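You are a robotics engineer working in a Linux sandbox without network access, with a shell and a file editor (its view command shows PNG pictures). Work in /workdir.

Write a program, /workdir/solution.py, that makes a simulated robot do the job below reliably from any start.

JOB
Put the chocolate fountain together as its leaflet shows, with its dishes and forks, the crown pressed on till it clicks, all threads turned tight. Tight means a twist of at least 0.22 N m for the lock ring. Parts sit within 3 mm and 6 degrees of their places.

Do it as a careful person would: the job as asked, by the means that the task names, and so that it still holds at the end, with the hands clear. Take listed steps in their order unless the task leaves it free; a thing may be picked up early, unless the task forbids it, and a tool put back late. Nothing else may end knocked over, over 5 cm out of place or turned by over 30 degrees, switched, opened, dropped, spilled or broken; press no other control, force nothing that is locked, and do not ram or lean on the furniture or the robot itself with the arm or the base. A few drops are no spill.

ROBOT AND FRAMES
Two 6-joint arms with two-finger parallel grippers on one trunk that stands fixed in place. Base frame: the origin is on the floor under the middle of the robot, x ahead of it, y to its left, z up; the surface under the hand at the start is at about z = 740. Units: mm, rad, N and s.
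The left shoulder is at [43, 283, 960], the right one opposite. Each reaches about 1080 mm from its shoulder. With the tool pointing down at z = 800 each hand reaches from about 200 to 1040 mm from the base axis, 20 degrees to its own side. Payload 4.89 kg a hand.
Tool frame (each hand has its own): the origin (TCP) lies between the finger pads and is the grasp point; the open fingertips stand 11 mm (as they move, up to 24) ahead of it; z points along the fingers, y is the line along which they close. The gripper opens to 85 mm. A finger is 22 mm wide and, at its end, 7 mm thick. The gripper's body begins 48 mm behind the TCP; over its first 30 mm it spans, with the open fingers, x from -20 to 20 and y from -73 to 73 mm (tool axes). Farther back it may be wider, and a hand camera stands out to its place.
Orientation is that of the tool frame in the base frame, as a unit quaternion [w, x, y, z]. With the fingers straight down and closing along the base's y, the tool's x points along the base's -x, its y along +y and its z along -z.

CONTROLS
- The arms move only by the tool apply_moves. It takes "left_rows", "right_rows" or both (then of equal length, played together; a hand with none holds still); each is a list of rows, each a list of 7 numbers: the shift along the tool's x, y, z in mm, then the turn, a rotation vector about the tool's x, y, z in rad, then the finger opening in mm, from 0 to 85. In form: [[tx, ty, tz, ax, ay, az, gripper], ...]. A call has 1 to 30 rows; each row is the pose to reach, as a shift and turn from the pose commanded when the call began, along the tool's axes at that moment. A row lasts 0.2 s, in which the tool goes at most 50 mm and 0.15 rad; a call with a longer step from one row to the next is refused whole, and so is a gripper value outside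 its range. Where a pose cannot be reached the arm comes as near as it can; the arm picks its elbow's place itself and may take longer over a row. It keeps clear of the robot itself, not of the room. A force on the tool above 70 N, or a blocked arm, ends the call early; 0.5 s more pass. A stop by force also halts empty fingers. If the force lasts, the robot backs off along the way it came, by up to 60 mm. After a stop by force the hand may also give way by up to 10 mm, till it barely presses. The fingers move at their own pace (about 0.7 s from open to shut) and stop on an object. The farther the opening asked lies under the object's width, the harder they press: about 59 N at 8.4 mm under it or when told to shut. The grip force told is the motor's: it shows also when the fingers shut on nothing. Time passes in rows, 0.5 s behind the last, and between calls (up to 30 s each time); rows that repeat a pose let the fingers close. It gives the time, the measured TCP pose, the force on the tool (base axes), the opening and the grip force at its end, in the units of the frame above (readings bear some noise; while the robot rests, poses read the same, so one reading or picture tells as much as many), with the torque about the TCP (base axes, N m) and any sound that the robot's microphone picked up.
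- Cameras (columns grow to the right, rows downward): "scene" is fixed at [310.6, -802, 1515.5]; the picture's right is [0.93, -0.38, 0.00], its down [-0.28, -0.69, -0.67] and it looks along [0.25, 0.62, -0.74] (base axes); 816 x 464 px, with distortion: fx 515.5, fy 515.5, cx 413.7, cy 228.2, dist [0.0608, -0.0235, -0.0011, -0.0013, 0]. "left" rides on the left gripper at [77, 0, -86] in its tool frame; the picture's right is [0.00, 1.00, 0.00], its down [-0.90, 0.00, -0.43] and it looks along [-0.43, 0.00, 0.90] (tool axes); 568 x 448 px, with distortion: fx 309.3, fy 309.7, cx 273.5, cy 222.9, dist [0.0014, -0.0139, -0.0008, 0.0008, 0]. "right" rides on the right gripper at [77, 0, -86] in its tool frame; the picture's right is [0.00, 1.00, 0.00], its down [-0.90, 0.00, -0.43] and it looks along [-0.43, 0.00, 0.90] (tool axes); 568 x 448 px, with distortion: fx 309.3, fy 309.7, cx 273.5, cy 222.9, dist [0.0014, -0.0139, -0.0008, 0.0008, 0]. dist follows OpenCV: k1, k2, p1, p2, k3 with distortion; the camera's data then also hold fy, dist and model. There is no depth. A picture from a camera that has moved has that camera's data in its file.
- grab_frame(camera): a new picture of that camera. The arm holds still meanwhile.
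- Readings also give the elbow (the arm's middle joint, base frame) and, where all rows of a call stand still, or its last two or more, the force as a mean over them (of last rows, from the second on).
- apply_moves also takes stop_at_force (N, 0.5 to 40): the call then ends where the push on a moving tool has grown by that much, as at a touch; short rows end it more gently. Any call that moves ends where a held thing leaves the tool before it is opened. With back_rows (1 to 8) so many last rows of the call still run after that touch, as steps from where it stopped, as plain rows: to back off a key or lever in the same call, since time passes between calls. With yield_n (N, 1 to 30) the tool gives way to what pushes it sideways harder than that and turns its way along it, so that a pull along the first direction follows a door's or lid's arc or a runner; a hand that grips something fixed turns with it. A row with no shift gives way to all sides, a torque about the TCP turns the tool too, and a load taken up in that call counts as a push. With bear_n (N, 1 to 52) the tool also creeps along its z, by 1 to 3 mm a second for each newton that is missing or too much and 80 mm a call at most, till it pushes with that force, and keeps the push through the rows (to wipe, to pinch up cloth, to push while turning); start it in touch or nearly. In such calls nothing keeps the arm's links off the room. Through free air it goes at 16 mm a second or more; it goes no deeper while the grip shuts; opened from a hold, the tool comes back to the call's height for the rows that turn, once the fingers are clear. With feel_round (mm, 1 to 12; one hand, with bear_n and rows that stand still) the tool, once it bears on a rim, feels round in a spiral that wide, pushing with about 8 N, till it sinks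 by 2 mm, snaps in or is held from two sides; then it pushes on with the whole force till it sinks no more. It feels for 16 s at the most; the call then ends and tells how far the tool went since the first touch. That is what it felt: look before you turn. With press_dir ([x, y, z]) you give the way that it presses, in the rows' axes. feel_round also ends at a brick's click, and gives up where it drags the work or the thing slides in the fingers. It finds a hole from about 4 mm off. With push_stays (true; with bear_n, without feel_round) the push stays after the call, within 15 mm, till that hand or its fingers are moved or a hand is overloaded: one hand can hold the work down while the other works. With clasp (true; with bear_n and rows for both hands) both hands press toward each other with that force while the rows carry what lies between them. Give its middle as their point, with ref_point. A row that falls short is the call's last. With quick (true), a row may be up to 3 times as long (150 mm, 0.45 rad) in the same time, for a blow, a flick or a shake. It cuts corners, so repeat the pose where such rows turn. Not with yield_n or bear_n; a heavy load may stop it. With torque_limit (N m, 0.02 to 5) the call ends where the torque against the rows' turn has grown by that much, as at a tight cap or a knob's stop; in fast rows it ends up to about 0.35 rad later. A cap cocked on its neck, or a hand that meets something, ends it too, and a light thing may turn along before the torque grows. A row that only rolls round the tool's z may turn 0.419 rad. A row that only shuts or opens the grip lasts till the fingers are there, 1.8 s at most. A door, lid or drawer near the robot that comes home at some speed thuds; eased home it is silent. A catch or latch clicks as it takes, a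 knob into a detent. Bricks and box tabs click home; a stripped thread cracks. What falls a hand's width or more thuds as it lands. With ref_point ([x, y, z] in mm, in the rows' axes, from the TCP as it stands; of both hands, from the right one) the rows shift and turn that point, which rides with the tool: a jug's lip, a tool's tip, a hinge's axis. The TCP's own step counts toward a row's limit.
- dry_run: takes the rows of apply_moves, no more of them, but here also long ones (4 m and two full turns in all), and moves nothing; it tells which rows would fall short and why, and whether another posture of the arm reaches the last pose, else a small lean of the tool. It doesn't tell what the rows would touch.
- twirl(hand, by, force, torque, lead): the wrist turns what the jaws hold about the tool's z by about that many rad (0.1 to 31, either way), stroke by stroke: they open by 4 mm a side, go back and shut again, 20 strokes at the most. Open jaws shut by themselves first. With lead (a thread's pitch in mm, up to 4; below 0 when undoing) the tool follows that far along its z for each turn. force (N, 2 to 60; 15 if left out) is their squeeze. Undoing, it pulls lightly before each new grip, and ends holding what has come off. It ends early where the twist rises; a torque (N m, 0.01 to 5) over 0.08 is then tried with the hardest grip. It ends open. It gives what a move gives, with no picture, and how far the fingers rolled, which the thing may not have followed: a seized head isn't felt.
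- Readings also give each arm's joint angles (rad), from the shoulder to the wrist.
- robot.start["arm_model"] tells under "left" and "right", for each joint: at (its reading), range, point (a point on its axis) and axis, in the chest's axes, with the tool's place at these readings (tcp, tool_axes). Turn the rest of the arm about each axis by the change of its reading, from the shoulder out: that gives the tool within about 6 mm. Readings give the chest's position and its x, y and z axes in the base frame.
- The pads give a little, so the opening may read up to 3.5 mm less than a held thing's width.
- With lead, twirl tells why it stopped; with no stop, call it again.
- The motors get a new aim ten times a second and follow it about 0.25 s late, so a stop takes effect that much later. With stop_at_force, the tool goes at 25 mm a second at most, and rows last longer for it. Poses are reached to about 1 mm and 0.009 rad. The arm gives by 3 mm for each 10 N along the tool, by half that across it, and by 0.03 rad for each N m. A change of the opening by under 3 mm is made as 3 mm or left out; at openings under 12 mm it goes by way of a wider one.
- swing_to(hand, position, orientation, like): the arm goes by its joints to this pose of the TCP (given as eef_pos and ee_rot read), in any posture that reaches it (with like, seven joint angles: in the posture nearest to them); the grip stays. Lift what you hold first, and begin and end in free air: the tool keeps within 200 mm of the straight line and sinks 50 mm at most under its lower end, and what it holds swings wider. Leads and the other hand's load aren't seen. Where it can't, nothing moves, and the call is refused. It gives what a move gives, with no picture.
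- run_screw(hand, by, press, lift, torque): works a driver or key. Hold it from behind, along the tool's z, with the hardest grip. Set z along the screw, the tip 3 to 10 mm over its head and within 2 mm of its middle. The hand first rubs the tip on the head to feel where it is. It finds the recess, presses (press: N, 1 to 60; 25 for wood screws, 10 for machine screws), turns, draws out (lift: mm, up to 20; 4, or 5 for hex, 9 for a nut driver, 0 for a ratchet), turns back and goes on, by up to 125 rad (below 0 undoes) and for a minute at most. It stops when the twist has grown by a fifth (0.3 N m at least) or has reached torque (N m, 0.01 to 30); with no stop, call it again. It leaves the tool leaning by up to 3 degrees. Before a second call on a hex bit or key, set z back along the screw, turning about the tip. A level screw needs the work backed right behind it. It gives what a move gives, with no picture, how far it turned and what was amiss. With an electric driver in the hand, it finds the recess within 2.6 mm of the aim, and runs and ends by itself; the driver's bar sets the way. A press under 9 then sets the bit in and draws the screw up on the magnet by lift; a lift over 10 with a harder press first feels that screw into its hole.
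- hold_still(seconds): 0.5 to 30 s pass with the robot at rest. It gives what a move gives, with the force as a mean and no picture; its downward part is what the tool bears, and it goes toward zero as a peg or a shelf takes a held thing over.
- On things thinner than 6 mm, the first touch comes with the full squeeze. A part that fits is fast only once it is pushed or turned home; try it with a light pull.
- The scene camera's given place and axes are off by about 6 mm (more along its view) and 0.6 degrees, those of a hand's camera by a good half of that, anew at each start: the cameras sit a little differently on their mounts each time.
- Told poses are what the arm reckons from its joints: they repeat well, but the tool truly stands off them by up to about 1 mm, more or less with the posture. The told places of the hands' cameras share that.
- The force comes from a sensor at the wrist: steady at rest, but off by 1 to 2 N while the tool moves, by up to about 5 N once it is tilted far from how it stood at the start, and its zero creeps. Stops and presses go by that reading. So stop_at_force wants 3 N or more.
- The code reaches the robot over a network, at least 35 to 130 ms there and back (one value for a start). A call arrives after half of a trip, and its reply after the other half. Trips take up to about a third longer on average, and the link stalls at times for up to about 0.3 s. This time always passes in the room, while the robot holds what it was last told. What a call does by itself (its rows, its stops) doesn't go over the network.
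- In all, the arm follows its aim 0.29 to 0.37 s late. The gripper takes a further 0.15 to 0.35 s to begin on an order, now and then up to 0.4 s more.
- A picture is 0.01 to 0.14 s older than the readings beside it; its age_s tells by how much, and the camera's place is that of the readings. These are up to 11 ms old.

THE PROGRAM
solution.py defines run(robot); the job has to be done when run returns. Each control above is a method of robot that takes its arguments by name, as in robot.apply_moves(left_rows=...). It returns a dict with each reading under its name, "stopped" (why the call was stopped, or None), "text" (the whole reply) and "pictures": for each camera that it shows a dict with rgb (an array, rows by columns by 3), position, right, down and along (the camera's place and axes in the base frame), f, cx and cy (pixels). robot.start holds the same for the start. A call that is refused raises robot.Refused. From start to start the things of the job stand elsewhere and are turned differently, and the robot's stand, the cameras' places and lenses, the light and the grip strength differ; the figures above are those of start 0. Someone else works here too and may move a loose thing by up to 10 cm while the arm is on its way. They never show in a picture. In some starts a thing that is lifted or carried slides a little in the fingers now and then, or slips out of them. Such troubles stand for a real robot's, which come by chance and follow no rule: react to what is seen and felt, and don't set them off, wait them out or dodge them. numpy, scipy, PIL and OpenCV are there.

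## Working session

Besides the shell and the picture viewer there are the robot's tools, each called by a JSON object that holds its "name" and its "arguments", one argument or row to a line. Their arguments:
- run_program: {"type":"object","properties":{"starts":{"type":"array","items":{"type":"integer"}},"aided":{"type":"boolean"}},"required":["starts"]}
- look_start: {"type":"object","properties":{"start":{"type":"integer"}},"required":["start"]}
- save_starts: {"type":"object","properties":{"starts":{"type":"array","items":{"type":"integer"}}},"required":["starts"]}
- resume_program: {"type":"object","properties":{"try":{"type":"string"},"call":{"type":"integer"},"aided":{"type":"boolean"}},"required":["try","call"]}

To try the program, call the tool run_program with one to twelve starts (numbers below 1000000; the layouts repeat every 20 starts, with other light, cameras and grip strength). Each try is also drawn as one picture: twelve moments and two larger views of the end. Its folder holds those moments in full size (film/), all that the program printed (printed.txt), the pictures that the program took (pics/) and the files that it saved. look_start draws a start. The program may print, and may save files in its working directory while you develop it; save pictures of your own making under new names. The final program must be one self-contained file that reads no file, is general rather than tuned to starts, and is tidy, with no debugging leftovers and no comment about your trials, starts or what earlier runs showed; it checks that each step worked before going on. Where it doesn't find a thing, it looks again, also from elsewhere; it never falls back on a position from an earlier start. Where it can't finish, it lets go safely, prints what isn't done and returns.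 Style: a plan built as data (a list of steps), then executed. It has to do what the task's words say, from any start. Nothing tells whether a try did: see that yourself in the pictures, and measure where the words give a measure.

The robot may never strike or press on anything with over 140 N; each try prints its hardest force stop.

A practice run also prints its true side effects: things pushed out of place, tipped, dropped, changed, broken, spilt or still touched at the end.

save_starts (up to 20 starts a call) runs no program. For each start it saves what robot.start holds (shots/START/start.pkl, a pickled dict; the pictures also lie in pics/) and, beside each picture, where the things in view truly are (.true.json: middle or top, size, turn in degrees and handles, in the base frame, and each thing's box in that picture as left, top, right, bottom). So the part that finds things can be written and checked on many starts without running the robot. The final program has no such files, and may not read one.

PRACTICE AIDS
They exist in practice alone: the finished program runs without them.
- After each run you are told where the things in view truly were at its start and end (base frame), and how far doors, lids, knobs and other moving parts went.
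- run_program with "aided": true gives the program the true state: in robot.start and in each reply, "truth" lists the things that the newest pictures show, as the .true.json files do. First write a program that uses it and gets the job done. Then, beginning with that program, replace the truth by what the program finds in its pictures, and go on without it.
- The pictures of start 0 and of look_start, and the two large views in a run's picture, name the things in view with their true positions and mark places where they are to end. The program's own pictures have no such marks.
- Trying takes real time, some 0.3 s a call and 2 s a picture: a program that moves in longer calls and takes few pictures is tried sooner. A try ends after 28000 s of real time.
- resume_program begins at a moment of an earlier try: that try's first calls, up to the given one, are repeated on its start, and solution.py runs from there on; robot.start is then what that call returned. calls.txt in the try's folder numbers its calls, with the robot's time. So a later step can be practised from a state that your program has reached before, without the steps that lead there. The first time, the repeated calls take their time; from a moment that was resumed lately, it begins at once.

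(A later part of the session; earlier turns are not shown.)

View /workdir/tmp/scenes0.png

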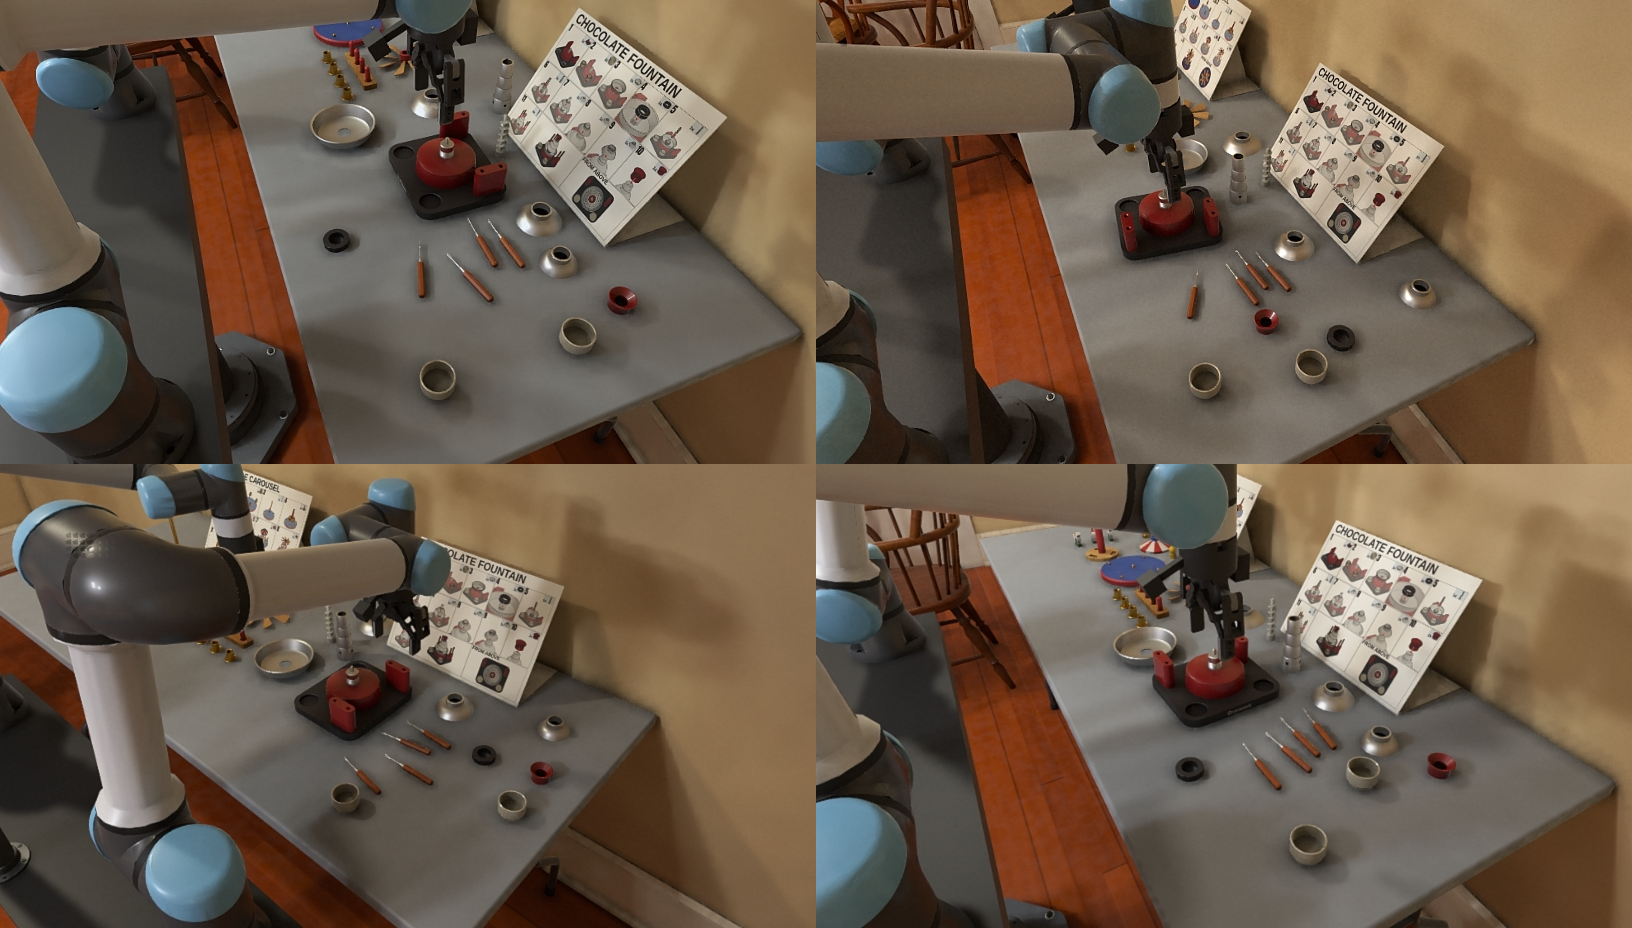

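View /workdir/tmp/scenes8.png

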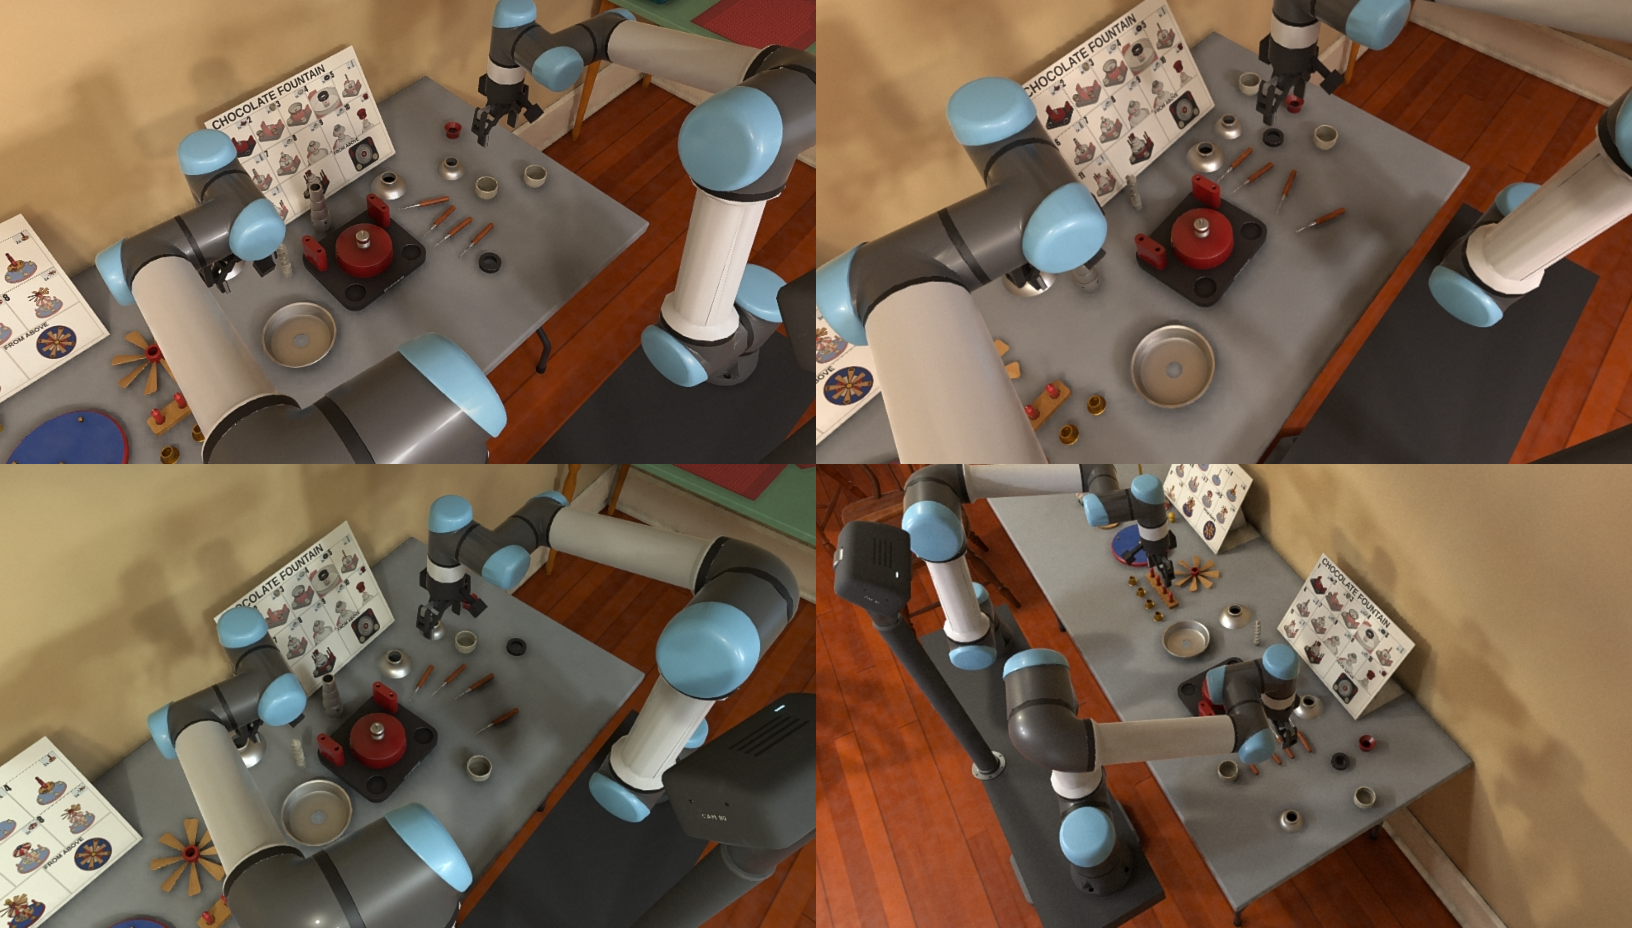

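```bash
cd /workdir; python3 -c "
import json,pickle
for s in range(20):
    th={}
    for c in ['scene','left','right']:
        for t in json.load(open(f'shots/{s}/pics/000_{c}.true.json'))['things']:
            th[(t['name'],tuple(t['centre']))]=t
    d=pickle.load(open(f'shots/{s}/start.pkl','rb'))
    ab={'fountain base':'B','dip dish':'d','steel basin':'bas','plastic auger':'aug','steel tower':'tow','large tier':'L','medium tier':'M','small tier':'S','dipping fork':'f','lock ring':'ring','fountain crown':'cr'}
    print(s, ' '.join('%s(%d,%d%s)'%(ab.get(t['name'],t['name']),t['centre'][0],t['centre'][1],(',%d'%t['yaw']) if t['name'] in('fountain base','dipping fork') else '') for t in th.values()), d['pictures']['scene']['position'].round())
"
```

```text
0 B(692,-38,-91) d(480,-485) d(726,-498) bas(527,193) aug(839,-20) tow(925,140) L(771,222) M(817,-230) S(794,-342) f(543,-260,162) f(618,-311,-165) f(679,-242,180) f(721,-263,-176) ring(414,-137) cr(841,-463) short red candle(646,366) [ 311. -802. 1516.]
1 B(614,-16,170) d(525,-447) d(707,-503) bas(734,208) aug(902,19) tow(809,-2) L(929,214) M(850,-212) S(1007,-446) f(588,-242,151) f(687,-262,-174) f(725,-234,-174) f(764,-259,-173) ring(798,-469) cr(683,-379) candle cup(628,333) [ 369. -851. 1532.]
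2 B(662,-92,-179) d(418,-312) d(617,-576) bas(654,155) aug(809,143) tow(784,64) L(954,102) M(802,-291) S(886,-513) f(494,-280,170) f(571,-343,-178) f(629,-284,-171) f(683,-306,179) ring(710,-444) cr(736,-570) candle cup(578,283) [-139. -967. 1705.]
3 B(662,-27,2) d(583,-481) d(758,-403) bas(586,196) aug(891,101) tow(857,-36) L(884,229) M(869,-181) S(855,-342) f(619,-285,-180) f(684,-278,-173) f(728,-252,-178) f(777,-251,173) ring(501,-232) cr(896,-452) candle cup(628,333) [ 238. -860. 1412.]
4 B(594,63,-177) d(473,-414) d(759,-300) bas(534,308) aug(802,170) tow(880,262) L(767,319) M(759,-188) S(608,-320) f(523,-127,173) f(574,-177,172) f(629,-177,175) f(673,-184,-178) ring(805,-376) cr(951,-291) short red candle(596,466) [  -86. -1303.  1778.]
5 B(538,107,-3) d(378,-95) d(740,-406) bas(732,342) aug(816,166) tow(728,92) L(959,310) M(812,-24) S(817,-152) f(485,-151,143) f(612,-185,-162) f(681,-129,-173) f(733,-173,-176) ring(1008,-327) cr(527,-364) short red candle(646,466) [ -28. -983. 1659.]
6 B(645,-91,-91) d(381,-376) d(376,-199) bas(419,62) aug(813,93) tow(742,98) L(861,209) M(759,-378) S(877,-534) f(464,-225,-158) f(530,-345,172) f(603,-339,-150) f(669,-300,-175) ring(529,-569) cr(662,-502) candle cup(528,283) [  330. -1004.  1506.]
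7 B(723,-35,-93) d(692,-452) d(543,-184) bas(638,198) aug(897,105) tow(1078,97) L(841,217) M(910,-456) S(874,-327) f(628,-255,180) f(673,-292,-173) f(735,-281,-176) f(791,-249,179) ring(795,-515) cr(565,-439) short red candle(696,366) [ 257.  362. 1561.]
8 B(733,-80,-90) d(686,-442) d(630,-564) bas(661,156) aug(823,75) tow(890,-72) L(957,169) M(874,-279) S(807,-438) f(595,-309,-172) f(650,-286,-178) f(697,-282,-170) f(765,-298,156) ring(527,-285) cr(903,-539) short red candle(696,316) [  12.  434. 1927.]
9 B(546,-140,-86) d(510,-556) d(767,-589) bas(413,99) aug(731,-128) tow(669,72) L(784,131) M(707,-339) S(724,-448) f(388,-353,158) f(494,-372,-161) f(578,-354,172) f(634,-359,-178) ring(615,-488) cr(638,-609) short red candle(546,266) [ 128.  304. 1731.]
10 B(566,-103,-89) d(348,-206) d(603,-481) bas(548,113) aug(671,47) tow(724,-111) L(811,108) M(706,-317) S(708,-472) f(398,-343,165) f(504,-389,169) f(565,-365,179) f(612,-308,-166) ring(498,-567) cr(689,-608) short red candle(546,266) [  16.  405. 2038.]
11 B(601,-105,-178) d(750,-604) d(474,-341) bas(604,137) aug(800,17) tow(803,-128) L(803,156) M(801,-270) S(548,-548) f(547,-320,178) f(615,-327,-175) f(661,-330,-179) f(720,-340,177) ring(768,-475) cr(865,-471) candle cup(578,283) [   69. -1046.  2343.]
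12 B(688,32,-80) d(634,-479) d(701,-393) bas(720,272) aug(856,191) tow(844,254) L(964,271) M(812,-413) S(876,-8) f(627,-250,172) f(669,-244,-179) f(845,-141,175) f(731,-232,165) ring(557,-157) cr(972,-367) candle cup(628,383) [  141. -1103.  1620.]
13 B(484,77,-16) d(740,13) d(482,-369) bas(547,313) aug(678,272) tow(671,337) L(884,292) M(718,-179) S(719,-424) f(415,-153,-173) f(539,-197,-180) f(576,-161,-173) f(620,-169,-174) ring(616,-285) cr(767,-319) short red candle(546,466) [ 196.   76. 1880.]
14 B(651,13,-98) d(804,-302) d(586,-454) bas(601,248) aug(758,231) tow(839,211) L(866,318) M(402,-171) S(810,-186) f(524,-207,154) f(621,-215,167) f(679,-221,178) f(728,-217,169) ring(773,-410) cr(908,-380) short red candle(646,416) [   19. -1111.  2214.]
15 B(455,20,5) d(458,-427) d(629,-365) bas(528,256) aug(732,190) tow(716,-7) L(840,289) M(710,-177) S(717,-294) f(466,-232,-177) f(521,-242,179) f(576,-189,-178) f(616,-197,-172) ring(557,-455) cr(907,-325) short red candle(546,416) [ 168.  118. 2226.]
16 B(541,-75,-92) d(448,-425) d(341,-173) bas(617,175) aug(735,42) tow(740,-54) L(846,188) M(719,-307) S(656,-568) f(429,-309,-162) f(496,-304,164) f(577,-285,-172) f(631,-321,170) ring(616,-460) cr(715,-430) short red candle(546,316) [ -114. -1491.  1929.]
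17 B(457,12,-96) d(610,-479) d(435,-376) bas(603,278) aug(655,86) tow(716,-51) L(848,262) M(738,-182) S(690,-293) f(391,-209,160) f(462,-221,178) f(498,-222,-179) f(577,-254,168) ring(823,-377) cr(766,-463) short red candle(546,416) [ 241. -850. 1550.]
18 B(618,16,-99) d(536,-346) d(555,-457) bas(539,257) aug(729,222) tow(747,308) L(857,300) M(744,-227) S(826,-347) f(473,-205,178) f(538,-209,161) f(606,-241,-180) f(656,-248,171) ring(349,-156) cr(720,-492) short red candle(596,416) [ 342. -951. 1430.]
19 B(650,30,-89) d(452,-112) d(504,-441) bas(671,250) aug(855,105) tow(814,-11) L(923,250) M(811,-154) S(937,-462) f(542,-218,-154) f(618,-176,167) f(677,-174,173) f(728,-206,-172) ring(669,-502) cr(793,-273) candle cup(578,383) [ 430. -113. 1916.]
```

```bash
cd /workdir; cat > geo.py <<'EOF'
import numpy as np, cv2, json, pickle
from PIL import Image
def load(path):
    c=json.load(open(path.replace('.png','.json')))
    c={k:(np.array(v,float) if isinstance(v,list) else v) for k,v in c.items()}
    c['rgb']=np.array(Image.open(path).convert('RGB'))
    return c
def K(c): return np.array([[c['f'],0,c['cx']],[0,c.get('fy',c['f']),c['cy']],[0,0,1.]])
def Rc(c): return np.array([c['right'],c['down'],c['along']])
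def ray(c,uv):
    uv=np.array(uv,float).reshape(-1,1,2)
    n=cv2.undistortPoints(uv,K(c),np.array(c['dist'],float)).reshape(-1,2)
    return np.c_[n,np.ones(len(n))]@Rc(c)
def onz(c,uv,z):
    d=ray(c,uv); t=(z-c['position'][2])/d[:,2]
    return c['position']+d*t[:,None]
def proj(c,P):
    P=np.array(P,float).reshape(-1,3)
    q=(P-c['position'])@Rc(c).T
    x=q[:,0]/q[:,2]; y=q[:,1]/q[:,2]; r2=x*x+y*y
    k1,k2,p1,p2,k3=c['dist']
    s=1+k1*r2+k2*r2*r2+k3*r2**3
    xd=x*s+2*p1*x*y+p2*(r2+2*x*x); yd=y*s+p1*(r2+2*y*y)+2*p2*x*y
    return np.c_[c['f']*xd+c['cx'],c.get('fy',c['f'])*yd+c['cy']]
def tri(obs):
    A=np.zeros((3,3));b=np.zeros(3)
    for c,uv in obs:
        d=ray(c,uv)[0]; d/=np.linalg.norm(d); M=np.eye(3)-np.outer(d,d); A+=M; b+=M@c['position']
    return np.linalg.solve(A,b)
EOF
python3 -c "
from geo import *
s=load('shots/0/pics/000_scene.png'); r=load('shots/0/pics/000_right.png'); l=load('shots/0/pics/000_left.png')
print(onz(s,[605,246],740), onz(r,[207,318],740), onz(l,[188,307],740))
for uv in [[727,118],[579,8]]:
    for z in [900,950,1000,1050]: print(onz(s,uv,z))
print(onz(s,[803,336],740),onz(s,[335,463],740),onz(s,[215,35],740))
"
```

```text
[[ 900.55121149 -340.3871229   740.        ]] [[ 894.21648241 -341.6580214   740.        ]] [[896.8078297   76.61109453 740.        ]]
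[[1189.68492195 -253.14054241  900.        ]]
[[1118.27266184 -297.72701337  950.        ]]
[[1046.86040173 -342.31348434 1000.        ]]
[[ 975.44814162 -386.89995531 1050.        ]]
[[1190.89492466  248.02631353  900.        ]]
[[1119.38437026  162.72766905  950.        ]]
[[1047.87381586   77.42902458 1000.        ]]
[[ 976.36326146   -7.8696199  1050.        ]]
[[1083.1727178  -625.44415755  740.        ]] [[ 300.12563725 -530.8585544   740.        ]] [[316.45972064 779.4945959  740.        ]]
```

```bash
cd /workdir; cat > lib0.py <<'EOF'
import numpy as np, cv2
from scipy.spatial.transform import Rotation as Rot
DOWN=np.diag([-1.,1,-1])
CAM=np.array([77.,0,-86])
def rz(a): return Rot.from_rotvec([0,0,a]).as_matrix()
def ry(a): return Rot.from_rotvec([0,a,0]).as_matrix()
def rx(a): return Rot.from_rotvec([a,0,0]).as_matrix()
class Bot:
    def __init__(s,robot):
        s.r=robot; s.last=robot.start; s.grip={'left':85.,'right':85.}
    def pose(s,h):
        q=s.last[h+'_ee_rot']
        return np.array(s.last[h+'_eef_pos'],float),Rot.from_quat([q[1],q[2],q[3],q[0]]).as_matrix()
    def rows(s,h,p,R=None,g=None,step=45,turn=0.14):
        p0,R0=s.pose(h)
        if R is None: R=R0
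        if g is not None: s.grip[h]=g
        t=R0.T@(np.array(p,float)-p0); a=Rot.from_matrix(R0.T@R).as_rotvec()
        n=max(1,int(np.ceil(max(np.linalg.norm(t)/step,np.linalg.norm(a)/turn))))
        return [[*(t*k/n),*(a*k/n),s.grip[h]] for k in range(1,n+1)]
    def call(s,h,rows,**kw):
        s.last=s.r.apply_moves(**{h+'_rows':[[float(x) for x in r] for r in rows]},**kw)
        if s.last['stopped']: print('STOP',s.last['stopped'])
        return s.last
    def move(s,h,p,R=None,g=None,step=45,turn=0.14,**kw):
        while True:
            rows=s.rows(h,p,R,g,step,turn)
            r=s.call(h,rows[:30],**kw)
            if len(rows)<=30 or r['stopped']: return r
    def shot(s,c):
        r=s.r.grab_frame(camera=c); s.shotreply=r
        return r['pictures'][c]
    def look(s,h,target,dist,elev,az=0.):
        """camera axis elev rad from straight down, heading az"""
        R=rz(az)@ry(-(elev-0.444))@DOWN
        al=R@np.array([-0.43,0,0.903])
        p=np.array(target,float)-al*dist-R@CAM
        s.move(h,p,R)
        return s.shot(h)
EOF
python3 -c "
from geo import *
s=load('shots/2/pics/000_scene.png')
print(onz(s,[517,706-464],740),onz(s,[563,587-464],1000))
"
cat lib0.py > solution.py; cat >> solution.py <<'EOF'
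def run(robot):
    b=Bot(robot)
    print(robot.start.get('truth'))
    b.move('left',[500,450,1100])
    x0,y0=847,-391
    u=np.array([0.5,0,0.866])
    b.move('right',[600,-300,1050],ry(-0.6)@DOWN)
    print(b.last['text'])
    b.look('right',np.array([x0,y0+210,740])+u*130,330,1.047)
    print(b.shotreply['text'])
    for v,ys in ((205,(60,160,260,360)),(125,(360,260,160,60)),(75,(120,300))):
        for y in ys:
            b.look('right',np.array([x0,y0+y,740])+u*v,165 if v>100 else 200,1.047 if v>100 else 0.9)
    b.move('right',[600,-300,1050],DOWN)
EOF
```

```text
[[ 916.33528347 -376.1673822   740.        ]] [[1068.15742    -369.51590481 1000.        ]]
```

View /workdir/shots/2/pics/000_right.png

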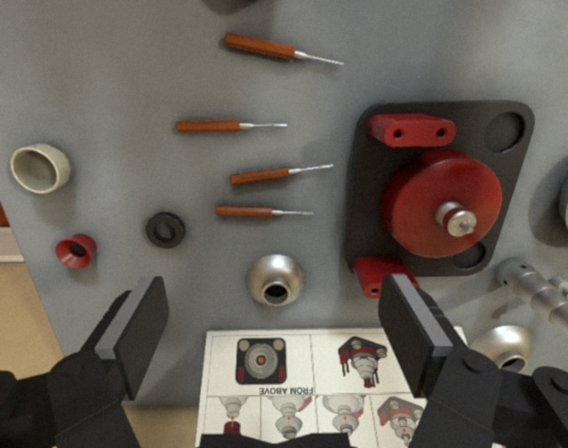

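```bash
cd /workdir; python3 -c "
from geo import *
s=load('shots/2/pics/000_right.png')
print(onz(s,[206,331],740),onz(s,[460,326],740))
"; sed -i 's/x0,y0=847,-391/x0,y0=905,-388/' solution.py
```

```text
[[ 901.83461468 -407.97140105  740.        ]] [[891.25992415  12.22591492 740.        ]]
```

```bash
cd /workdir; sed -i 's/x0,y0=905,-388/x0,y0=897,-400/' solution.py
```

```text
(no output)
```

{"name": "run_program", "arguments": {
  "starts": [2],
  "aided": true
}}

```text
start 2: the program ran to its end; ended at 24 s after 25 calls; force stops 0; side effects: none; picture: runs/002_start2/film.png
truly, at the start (base frame, mm): fountain base middle [662.0, -92.0, 794.0], turned -179.0 degrees; dip dish middle [418.0, -312.0, 757.0], turned 161.0 degrees; dip dish middle [617.0, -576.0, 757.0], turned 40.0 degrees; steel basin middle [654.0, 155.0, 756.0], turned -81.0 degrees; plastic auger middle [809.0, 143.0, 797.0], turned -118.0 degrees; steel tower middle [784.0, 64.0, 806.0], turned -78.0 degrees; large tier middle [954.0, 102.0, 757.0], turned -87.0 degrees; medium tier middle [802.0, -291.0, 756.0], turned -78.0 degrees; small tier middle [886.0, -513.0, 755.0], turned 174.0 degrees; dipping fork middle [494.0, -280.0, 746.0], turned 170.0 degrees; dipping fork middle [571.0, -343.0, 746.0], turned -178.0 degrees; dipping fork middle [629.0, -284.0, 746.0], turned -171.0 degrees; dipping fork middle [683.0, -306.0, 746.0], turned 179.0 degrees; lock ring middle [710.0, -444.0, 747.0], turned 117.0 degrees; fountain crown middle [736.0, -570.0, 752.0], turned 22.0 degrees; candle cup middle [578.0, 283.0, 753.0], turned 0.0 degrees
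truly, at the end (base frame, mm): fountain base middle [662.0, -92.0, 794.0], turned -179.0 degrees; dip dish middle [418.0, -312.0, 757.0], turned 161.0 degrees; dip dish middle [617.0, -576.0, 757.0], turned 40.0 degrees; steel basin middle [654.0, 155.0, 756.0], turned -81.0 degrees; plastic auger middle [809.0, 143.0, 797.0], turned -118.0 degrees; steel tower middle [784.0, 64.0, 806.0], turned -78.0 degrees; large tier middle [954.0, 102.0, 757.0], turned -87.0 degrees; medium tier middle [802.0, -291.0, 756.0], turned -78.0 degrees; small tier middle [886.0, -513.0, 755.0], turned 174.0 degrees; dipping fork middle [494.0, -280.0, 746.0], turned 170.0 degrees; dipping fork middle [571.0, -343.0, 746.0], turned -178.0 degrees; dipping fork middle [629.0, -284.0, 746.0], turned -171.0 degrees; dipping fork middle [683.0, -306.0, 746.0], turned 179.0 degrees; lock ring middle [710.0, -444.0, 747.0], turned 117.0 degrees; fountain crown middle [736.0, -570.0, 752.0], turned 22.0 degrees; candle cup middle [578.0, 475.0, 753.0], turned 0.0 degrees
 772.0]}, {'name': 'plastic auger', 'centre': [809.0, 143.0, 797.0], 'size': [22.0, 22.0, 114.0], 'yaw': -118.0, 'tilt': 0, 'foot_top_z': [740.0, 854.0]}, {'name': 'steel tower', 'centre': [784.0, 64.0, 806.0], 'size': [46.0, 46.0, 132.0], 'yaw': -78.0, 'tilt': 0, 'foot_top_z': [740.0, 872.0]}, {'name': 'large tier', 'centre': [954.0, 102.0, 757.0], 'size': [114.0, 114.0, 34.0], 'yaw': -87.0, 'tilt': 0, 'foot_top_z': [740.0, 774.0]}, {'name': 'medium tier', 'centre': [802.0, -291.0, 756.0], 'size': [94.0, 94.0, 32.0], 'yaw': -78.0, 'tilt': 0, 'foot_top_z': [740.0, 772.0]}, {'name': 'small tier', 'centre': [886.0, -513.0, 755.0], 'size': [74.0, 74.0, 30.0], 'yaw': 174.0, 'tilt': 0, 'foot_top_z': [740.0, 770.0]}, {'name': 'dipping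 fork', 'centre': [494.0, -280.0, 746.0], 'size': [13.0, 13.0, 132.0], 'yaw': 170.0, 'tilt': 90, 'foot_top_z': [740.0, 753.0]}, {'name': 'dipping fork', 'centre': [571.0, -343.0, 746.0], 'size': [13.0, 13.0, 132.0], 'yaw': -178.0, 'tilt': 90, 'foot_top_z': [740.0, 753.0]}, {'name': 'dipping fork', 'centre': [629.0, -284.0, 746.0], 'size': [13.0, 13.0, 132.0], 'yaw': -171.0, 'tilt': 90, 'foot_top_z': [740.0, 753.0]}, {'name': 'dipping fork', 'centre': [683.0, -306.0, 746.0], 'size': [13.0, 13.0, 132.0], 'yaw': 179.0, 'tilt': 90, 'foot_top_z': [740.0, 753.0]}, {'name': 'lock ring', 'centre': [710.0, -444.0, 747.0], 'size': [52.0, 52.0, 14.0], 'yaw': 117.0, 'tilt': 0, 'foot_top_z': [740.0, 754.0]}, {'name': 'fountain crown', 'centre': [736.0, -570.0, 752.0], 'size': [48.0, 48.0, 25.0], 'yaw': 22.0, 'tilt': 0, 'foot_top_z': [740.0, 765.0]}, {'name': 'candle cup', 'centre': [578.0, 283.0, 753.0], 'size': [34.0, 34.0, 26.0], 'yaw': 0.0, 'tilt': 0, 'foot_top_z': [740.0, 766.0]}]
clock: 4.1
left_eef_pos: [500.5, 450.0, 1100.4]
left_ee_rot: [-0.001, 0.001, 1.0, 0.0]
left_force: [-0.2, 0.1, -0.5]
left_wrist_torque: [0.0, -0.02, -0.03]
left_width: 85.1
left_finger_force: 0.1
left_joint angles: [-0.377, -0.164, 0.0, 1.827, 1.663, 1.571, -0.379]
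left_elbow: [-2.0, 387.9, 1379.0]
right_eef_pos: [600.4, -300.0, 1050.8]
right_ee_rot: [0.294, 0.0, 0.956, -0.001]
right_force: [0.6, -0.2, 0.9]
right_wrist_torque: [0.01, 0.16, 0.03]
right_width: 85.1
right_finger_force: 0.1
right_joint angles: [-0.033, -0.061, 0.0, 2.136, 2.672, 1.555, -0.028]
right_elbow: [34.1, -412.0, 1384.2]
right joints allow a turn about the tool's z of: [2.967, -2.967]
chest position: [0.1, 0.1, 960.0]
chest axes: [[1.0, -0.0001, 0.0], [0.0001, 1.0, 0.0], [0.0, 0.0, 1.0]]
taken
```

```bash
cd /workdir; ls -R runs/002_start2; cat runs/002_start2/calls.txt; cat > mont.py <<'EOF'
import sys
from PIL import Image, ImageDraw
def mont(files,out,cols=3,scale=1.0,rot=False,crop=None):
    ims=[Image.open(f).convert('RGB') for f in files]
    if crop: ims=[i.crop(crop) for i in ims]
    if rot: ims=[i.rotate(180) for i in ims]
    ims=[i.resize((int(i.width*scale),int(i.height*scale)),Image.LANCZOS) for i in ims]
    w=max(i.width for i in ims);h=max(i.height for i in ims)
    W=Image.new('RGB',(w*cols,h*((len(ims)+cols-1)//cols)))
    for k,i in enumerate(ims):
        ImageDraw.Draw(i).text((3,3),files[k].split('/')[-1],fill=(255,255,0))
        W.paste(i,((k%cols)*w,(k//cols)*h))
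    W.save(out)
if __name__=='__main__':
    mont(sys.argv[5:],sys.argv[1],int(sys.argv[2]),float(sys.argv[3]),sys.argv[4]=='r')
EOF
python3 mont.py tmp/m.png 3 1.1 r $(ls runs/002_start2/pics/*right.png | sed -n 2,7p)
```

```text
runs/002_start2:
calls.txt
film
film.png
pics
printed.txt
solution.py

runs/002_start2/film:
00_0s.png
01_0s.png
02_6s.png
03_6s.png
04_12s.png
05_12s.png
06_17s.png
07_17s.png
08_24s.png
09_24s.png
10_24s.png
11_24s.png

runs/002_start2/pics:
000_left.json
000_left.png
000_right.json
000_right.png
000_scene.json
000_scene.png
005_right.json
005_right.png
007_right.json
007_right.png
009_right.json
009_right.png
011_right.json
011_right.png
014_right.json
014_right.png
016_right.json
016_right.png
018_right.json
018_right.png
020_right.json
020_right.png
023_right.json
023_right.png
025_right.json
025_right.png
027_right.json
027_right.png
1 2.3 s apply_moves
2 4.1 s apply_moves
3 6.0 s apply_moves
4 6.1 s grab_frame
5 8.0 s apply_moves
6 8.1 s grab_frame
7 9.4 s apply_moves
8 9.4 s grab_frame
9 10.7 s apply_moves
10 10.8 s grab_frame
11 12.1 s apply_moves
12 12.1 s grab_frame
13 13.2 s apply_moves
14 13.3 s grab_frame
15 14.6 s apply_moves
16 14.6 s grab_frame
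17 15.9 s apply_moves
18 16.0 s grab_frame
19 17.3 s apply_moves
20 17.3 s grab_frame
21 18.4 s apply_moves
22 18.5 s grab_frame
23 20.9 s apply_moves
24 20.9 s grab_frame
25 24.3 s apply_moves
```

View /workdir/tmp/m.png

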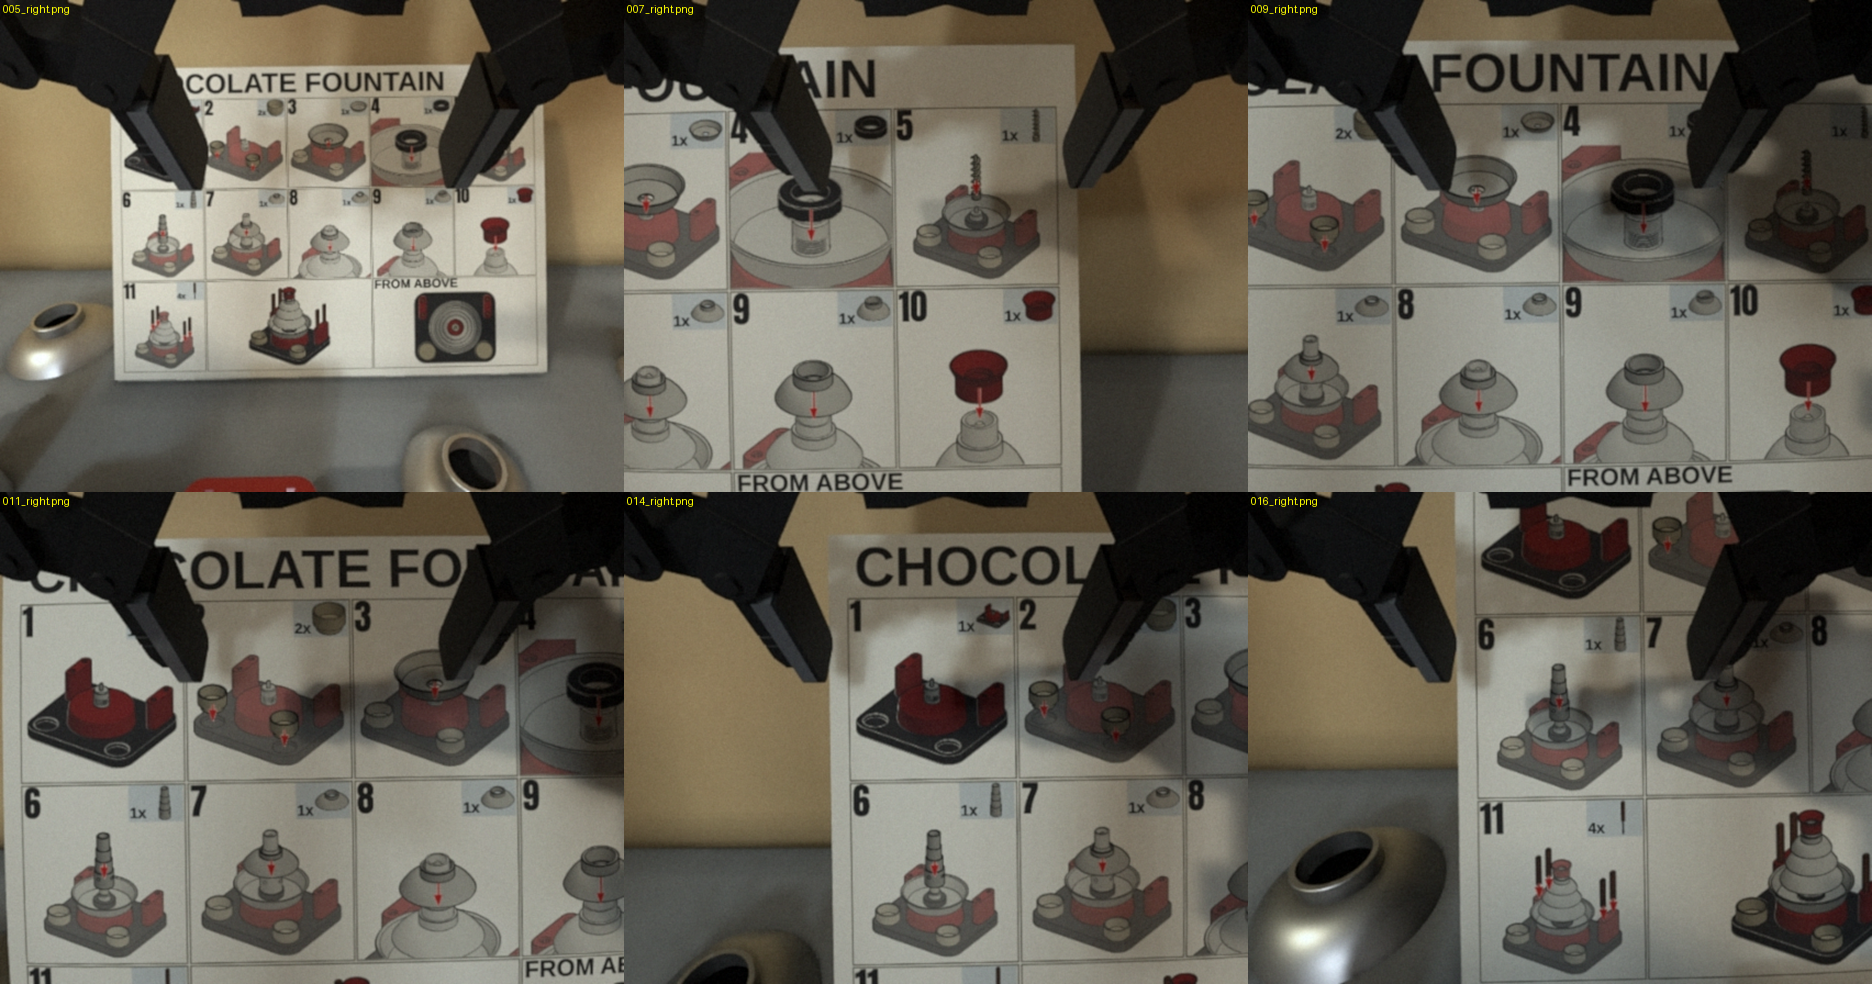

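```bash
cd /workdir; python3 mont.py tmp/m.png 2 1.6 r $(ls runs/002_start2/pics/*right.png | sed -n 8,12p | grep -v 023)
```

```text
(no output)
```

View /workdir/tmp/m.png

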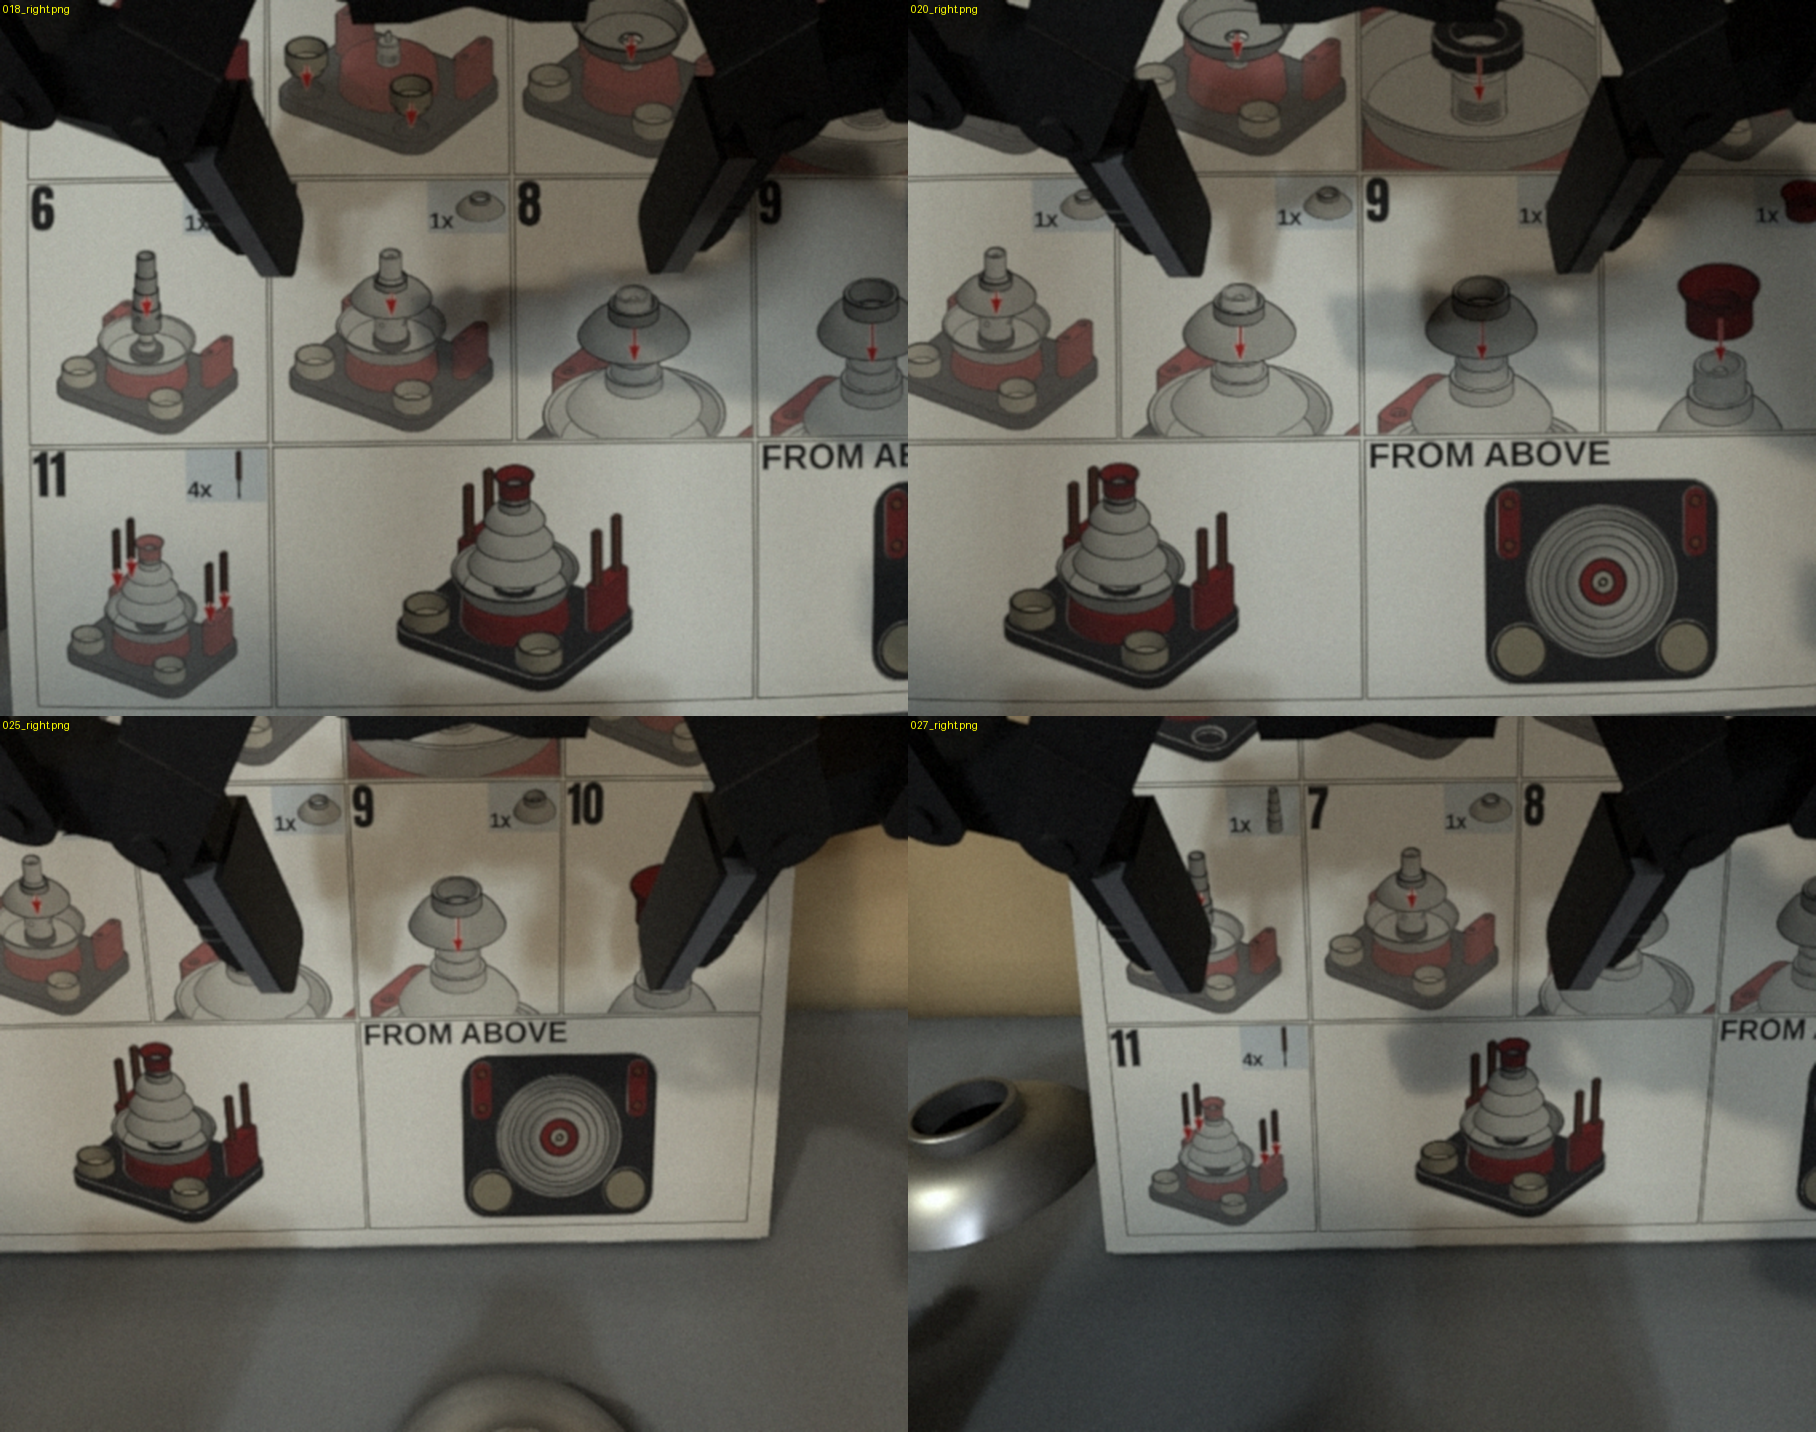

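View /workdir/runs/002_start2/film.png

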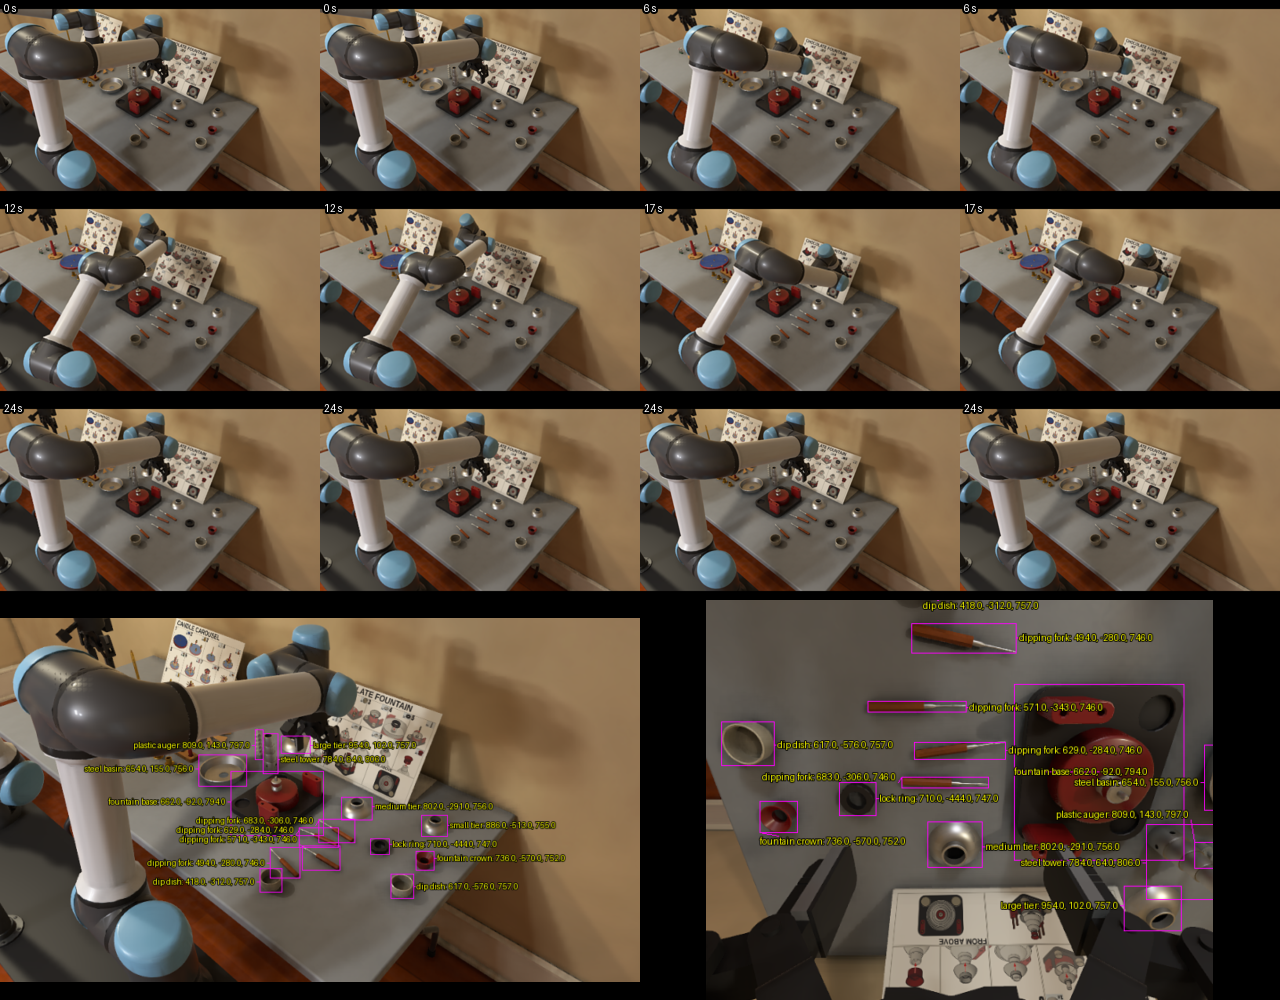

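```bash
cd /workdir; cat lib0.py > solution.py; cat >> solution.py <<'EOF'
def run(robot):
    b=Bot(robot)
    T={}
    for t in robot.start['truth']: T.setdefault(t['name'],[]).append(np.array(t['centre']))
    def up(h):
        p,R=b.pose(h); p[2]=max(p[2],960); b.move(h,p)
    def views(h,c,specs):
        for i,(d,e,a) in enumerate(specs):
            R=rz(a)@ry(-(e-0.444))@DOWN
            al=R@np.array([-0.43,0,0.903])
            p=np.array(c,float)-al*d-R@CAM
            q=p.copy(); q[2]=max(q[2],960)
            b.move(h,q,R)
            b.look(h,c,d,e,a)
            print(h,c,d,e,a,b.last[h+'_eef_pos'],p.round(1))
            up(h)
    b.move('left',[500,450,1100])
    B=T['fountain base'][0]
    views('right',B+[0,0,40],[(140,0,0),(125,1.0,0.8),(125,1.15,0.),(300,0.0,0),(260,1.0,0.9)])
    views('right',B+[-99,-55,20],[(140,0,0)])
    views('right',T['dip dish'][0],[(150,0,0)])
    views('right',T['dip dish'][1],[(150,1.1,0)])
    views('right',T['lock ring'][0],[(140,0,0),(150,1.0,0)])
    views('right',T['fountain crown'][0],[(150,0,0),(150,1.1,-0.8)])
    views('right',T['dipping fork'][1],[(150,0,0)])
    views('right',T['dipping fork'][0],[(150,1.1,0)])
    views('right',T['medium tier'][0],[(160,1.1,0)])
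    views('right',T['small tier'][0],[(160,1.1,0)])
    b.move('right',[500,-450,1100],DOWN)
    views('left',T['steel basin'][0],[(180,0,0),(220,1.15,0)])
    views('left',T['steel tower'][0],[(220,0,0),(190,1.1,-0.3)])
    views('left',T['plastic auger'][0],[(190,0,0),(170,1.1,0)])
    views('left',T['large tier'][0],[(180,1.0,-0.9)])
EOF
```

```text
(no output)
```

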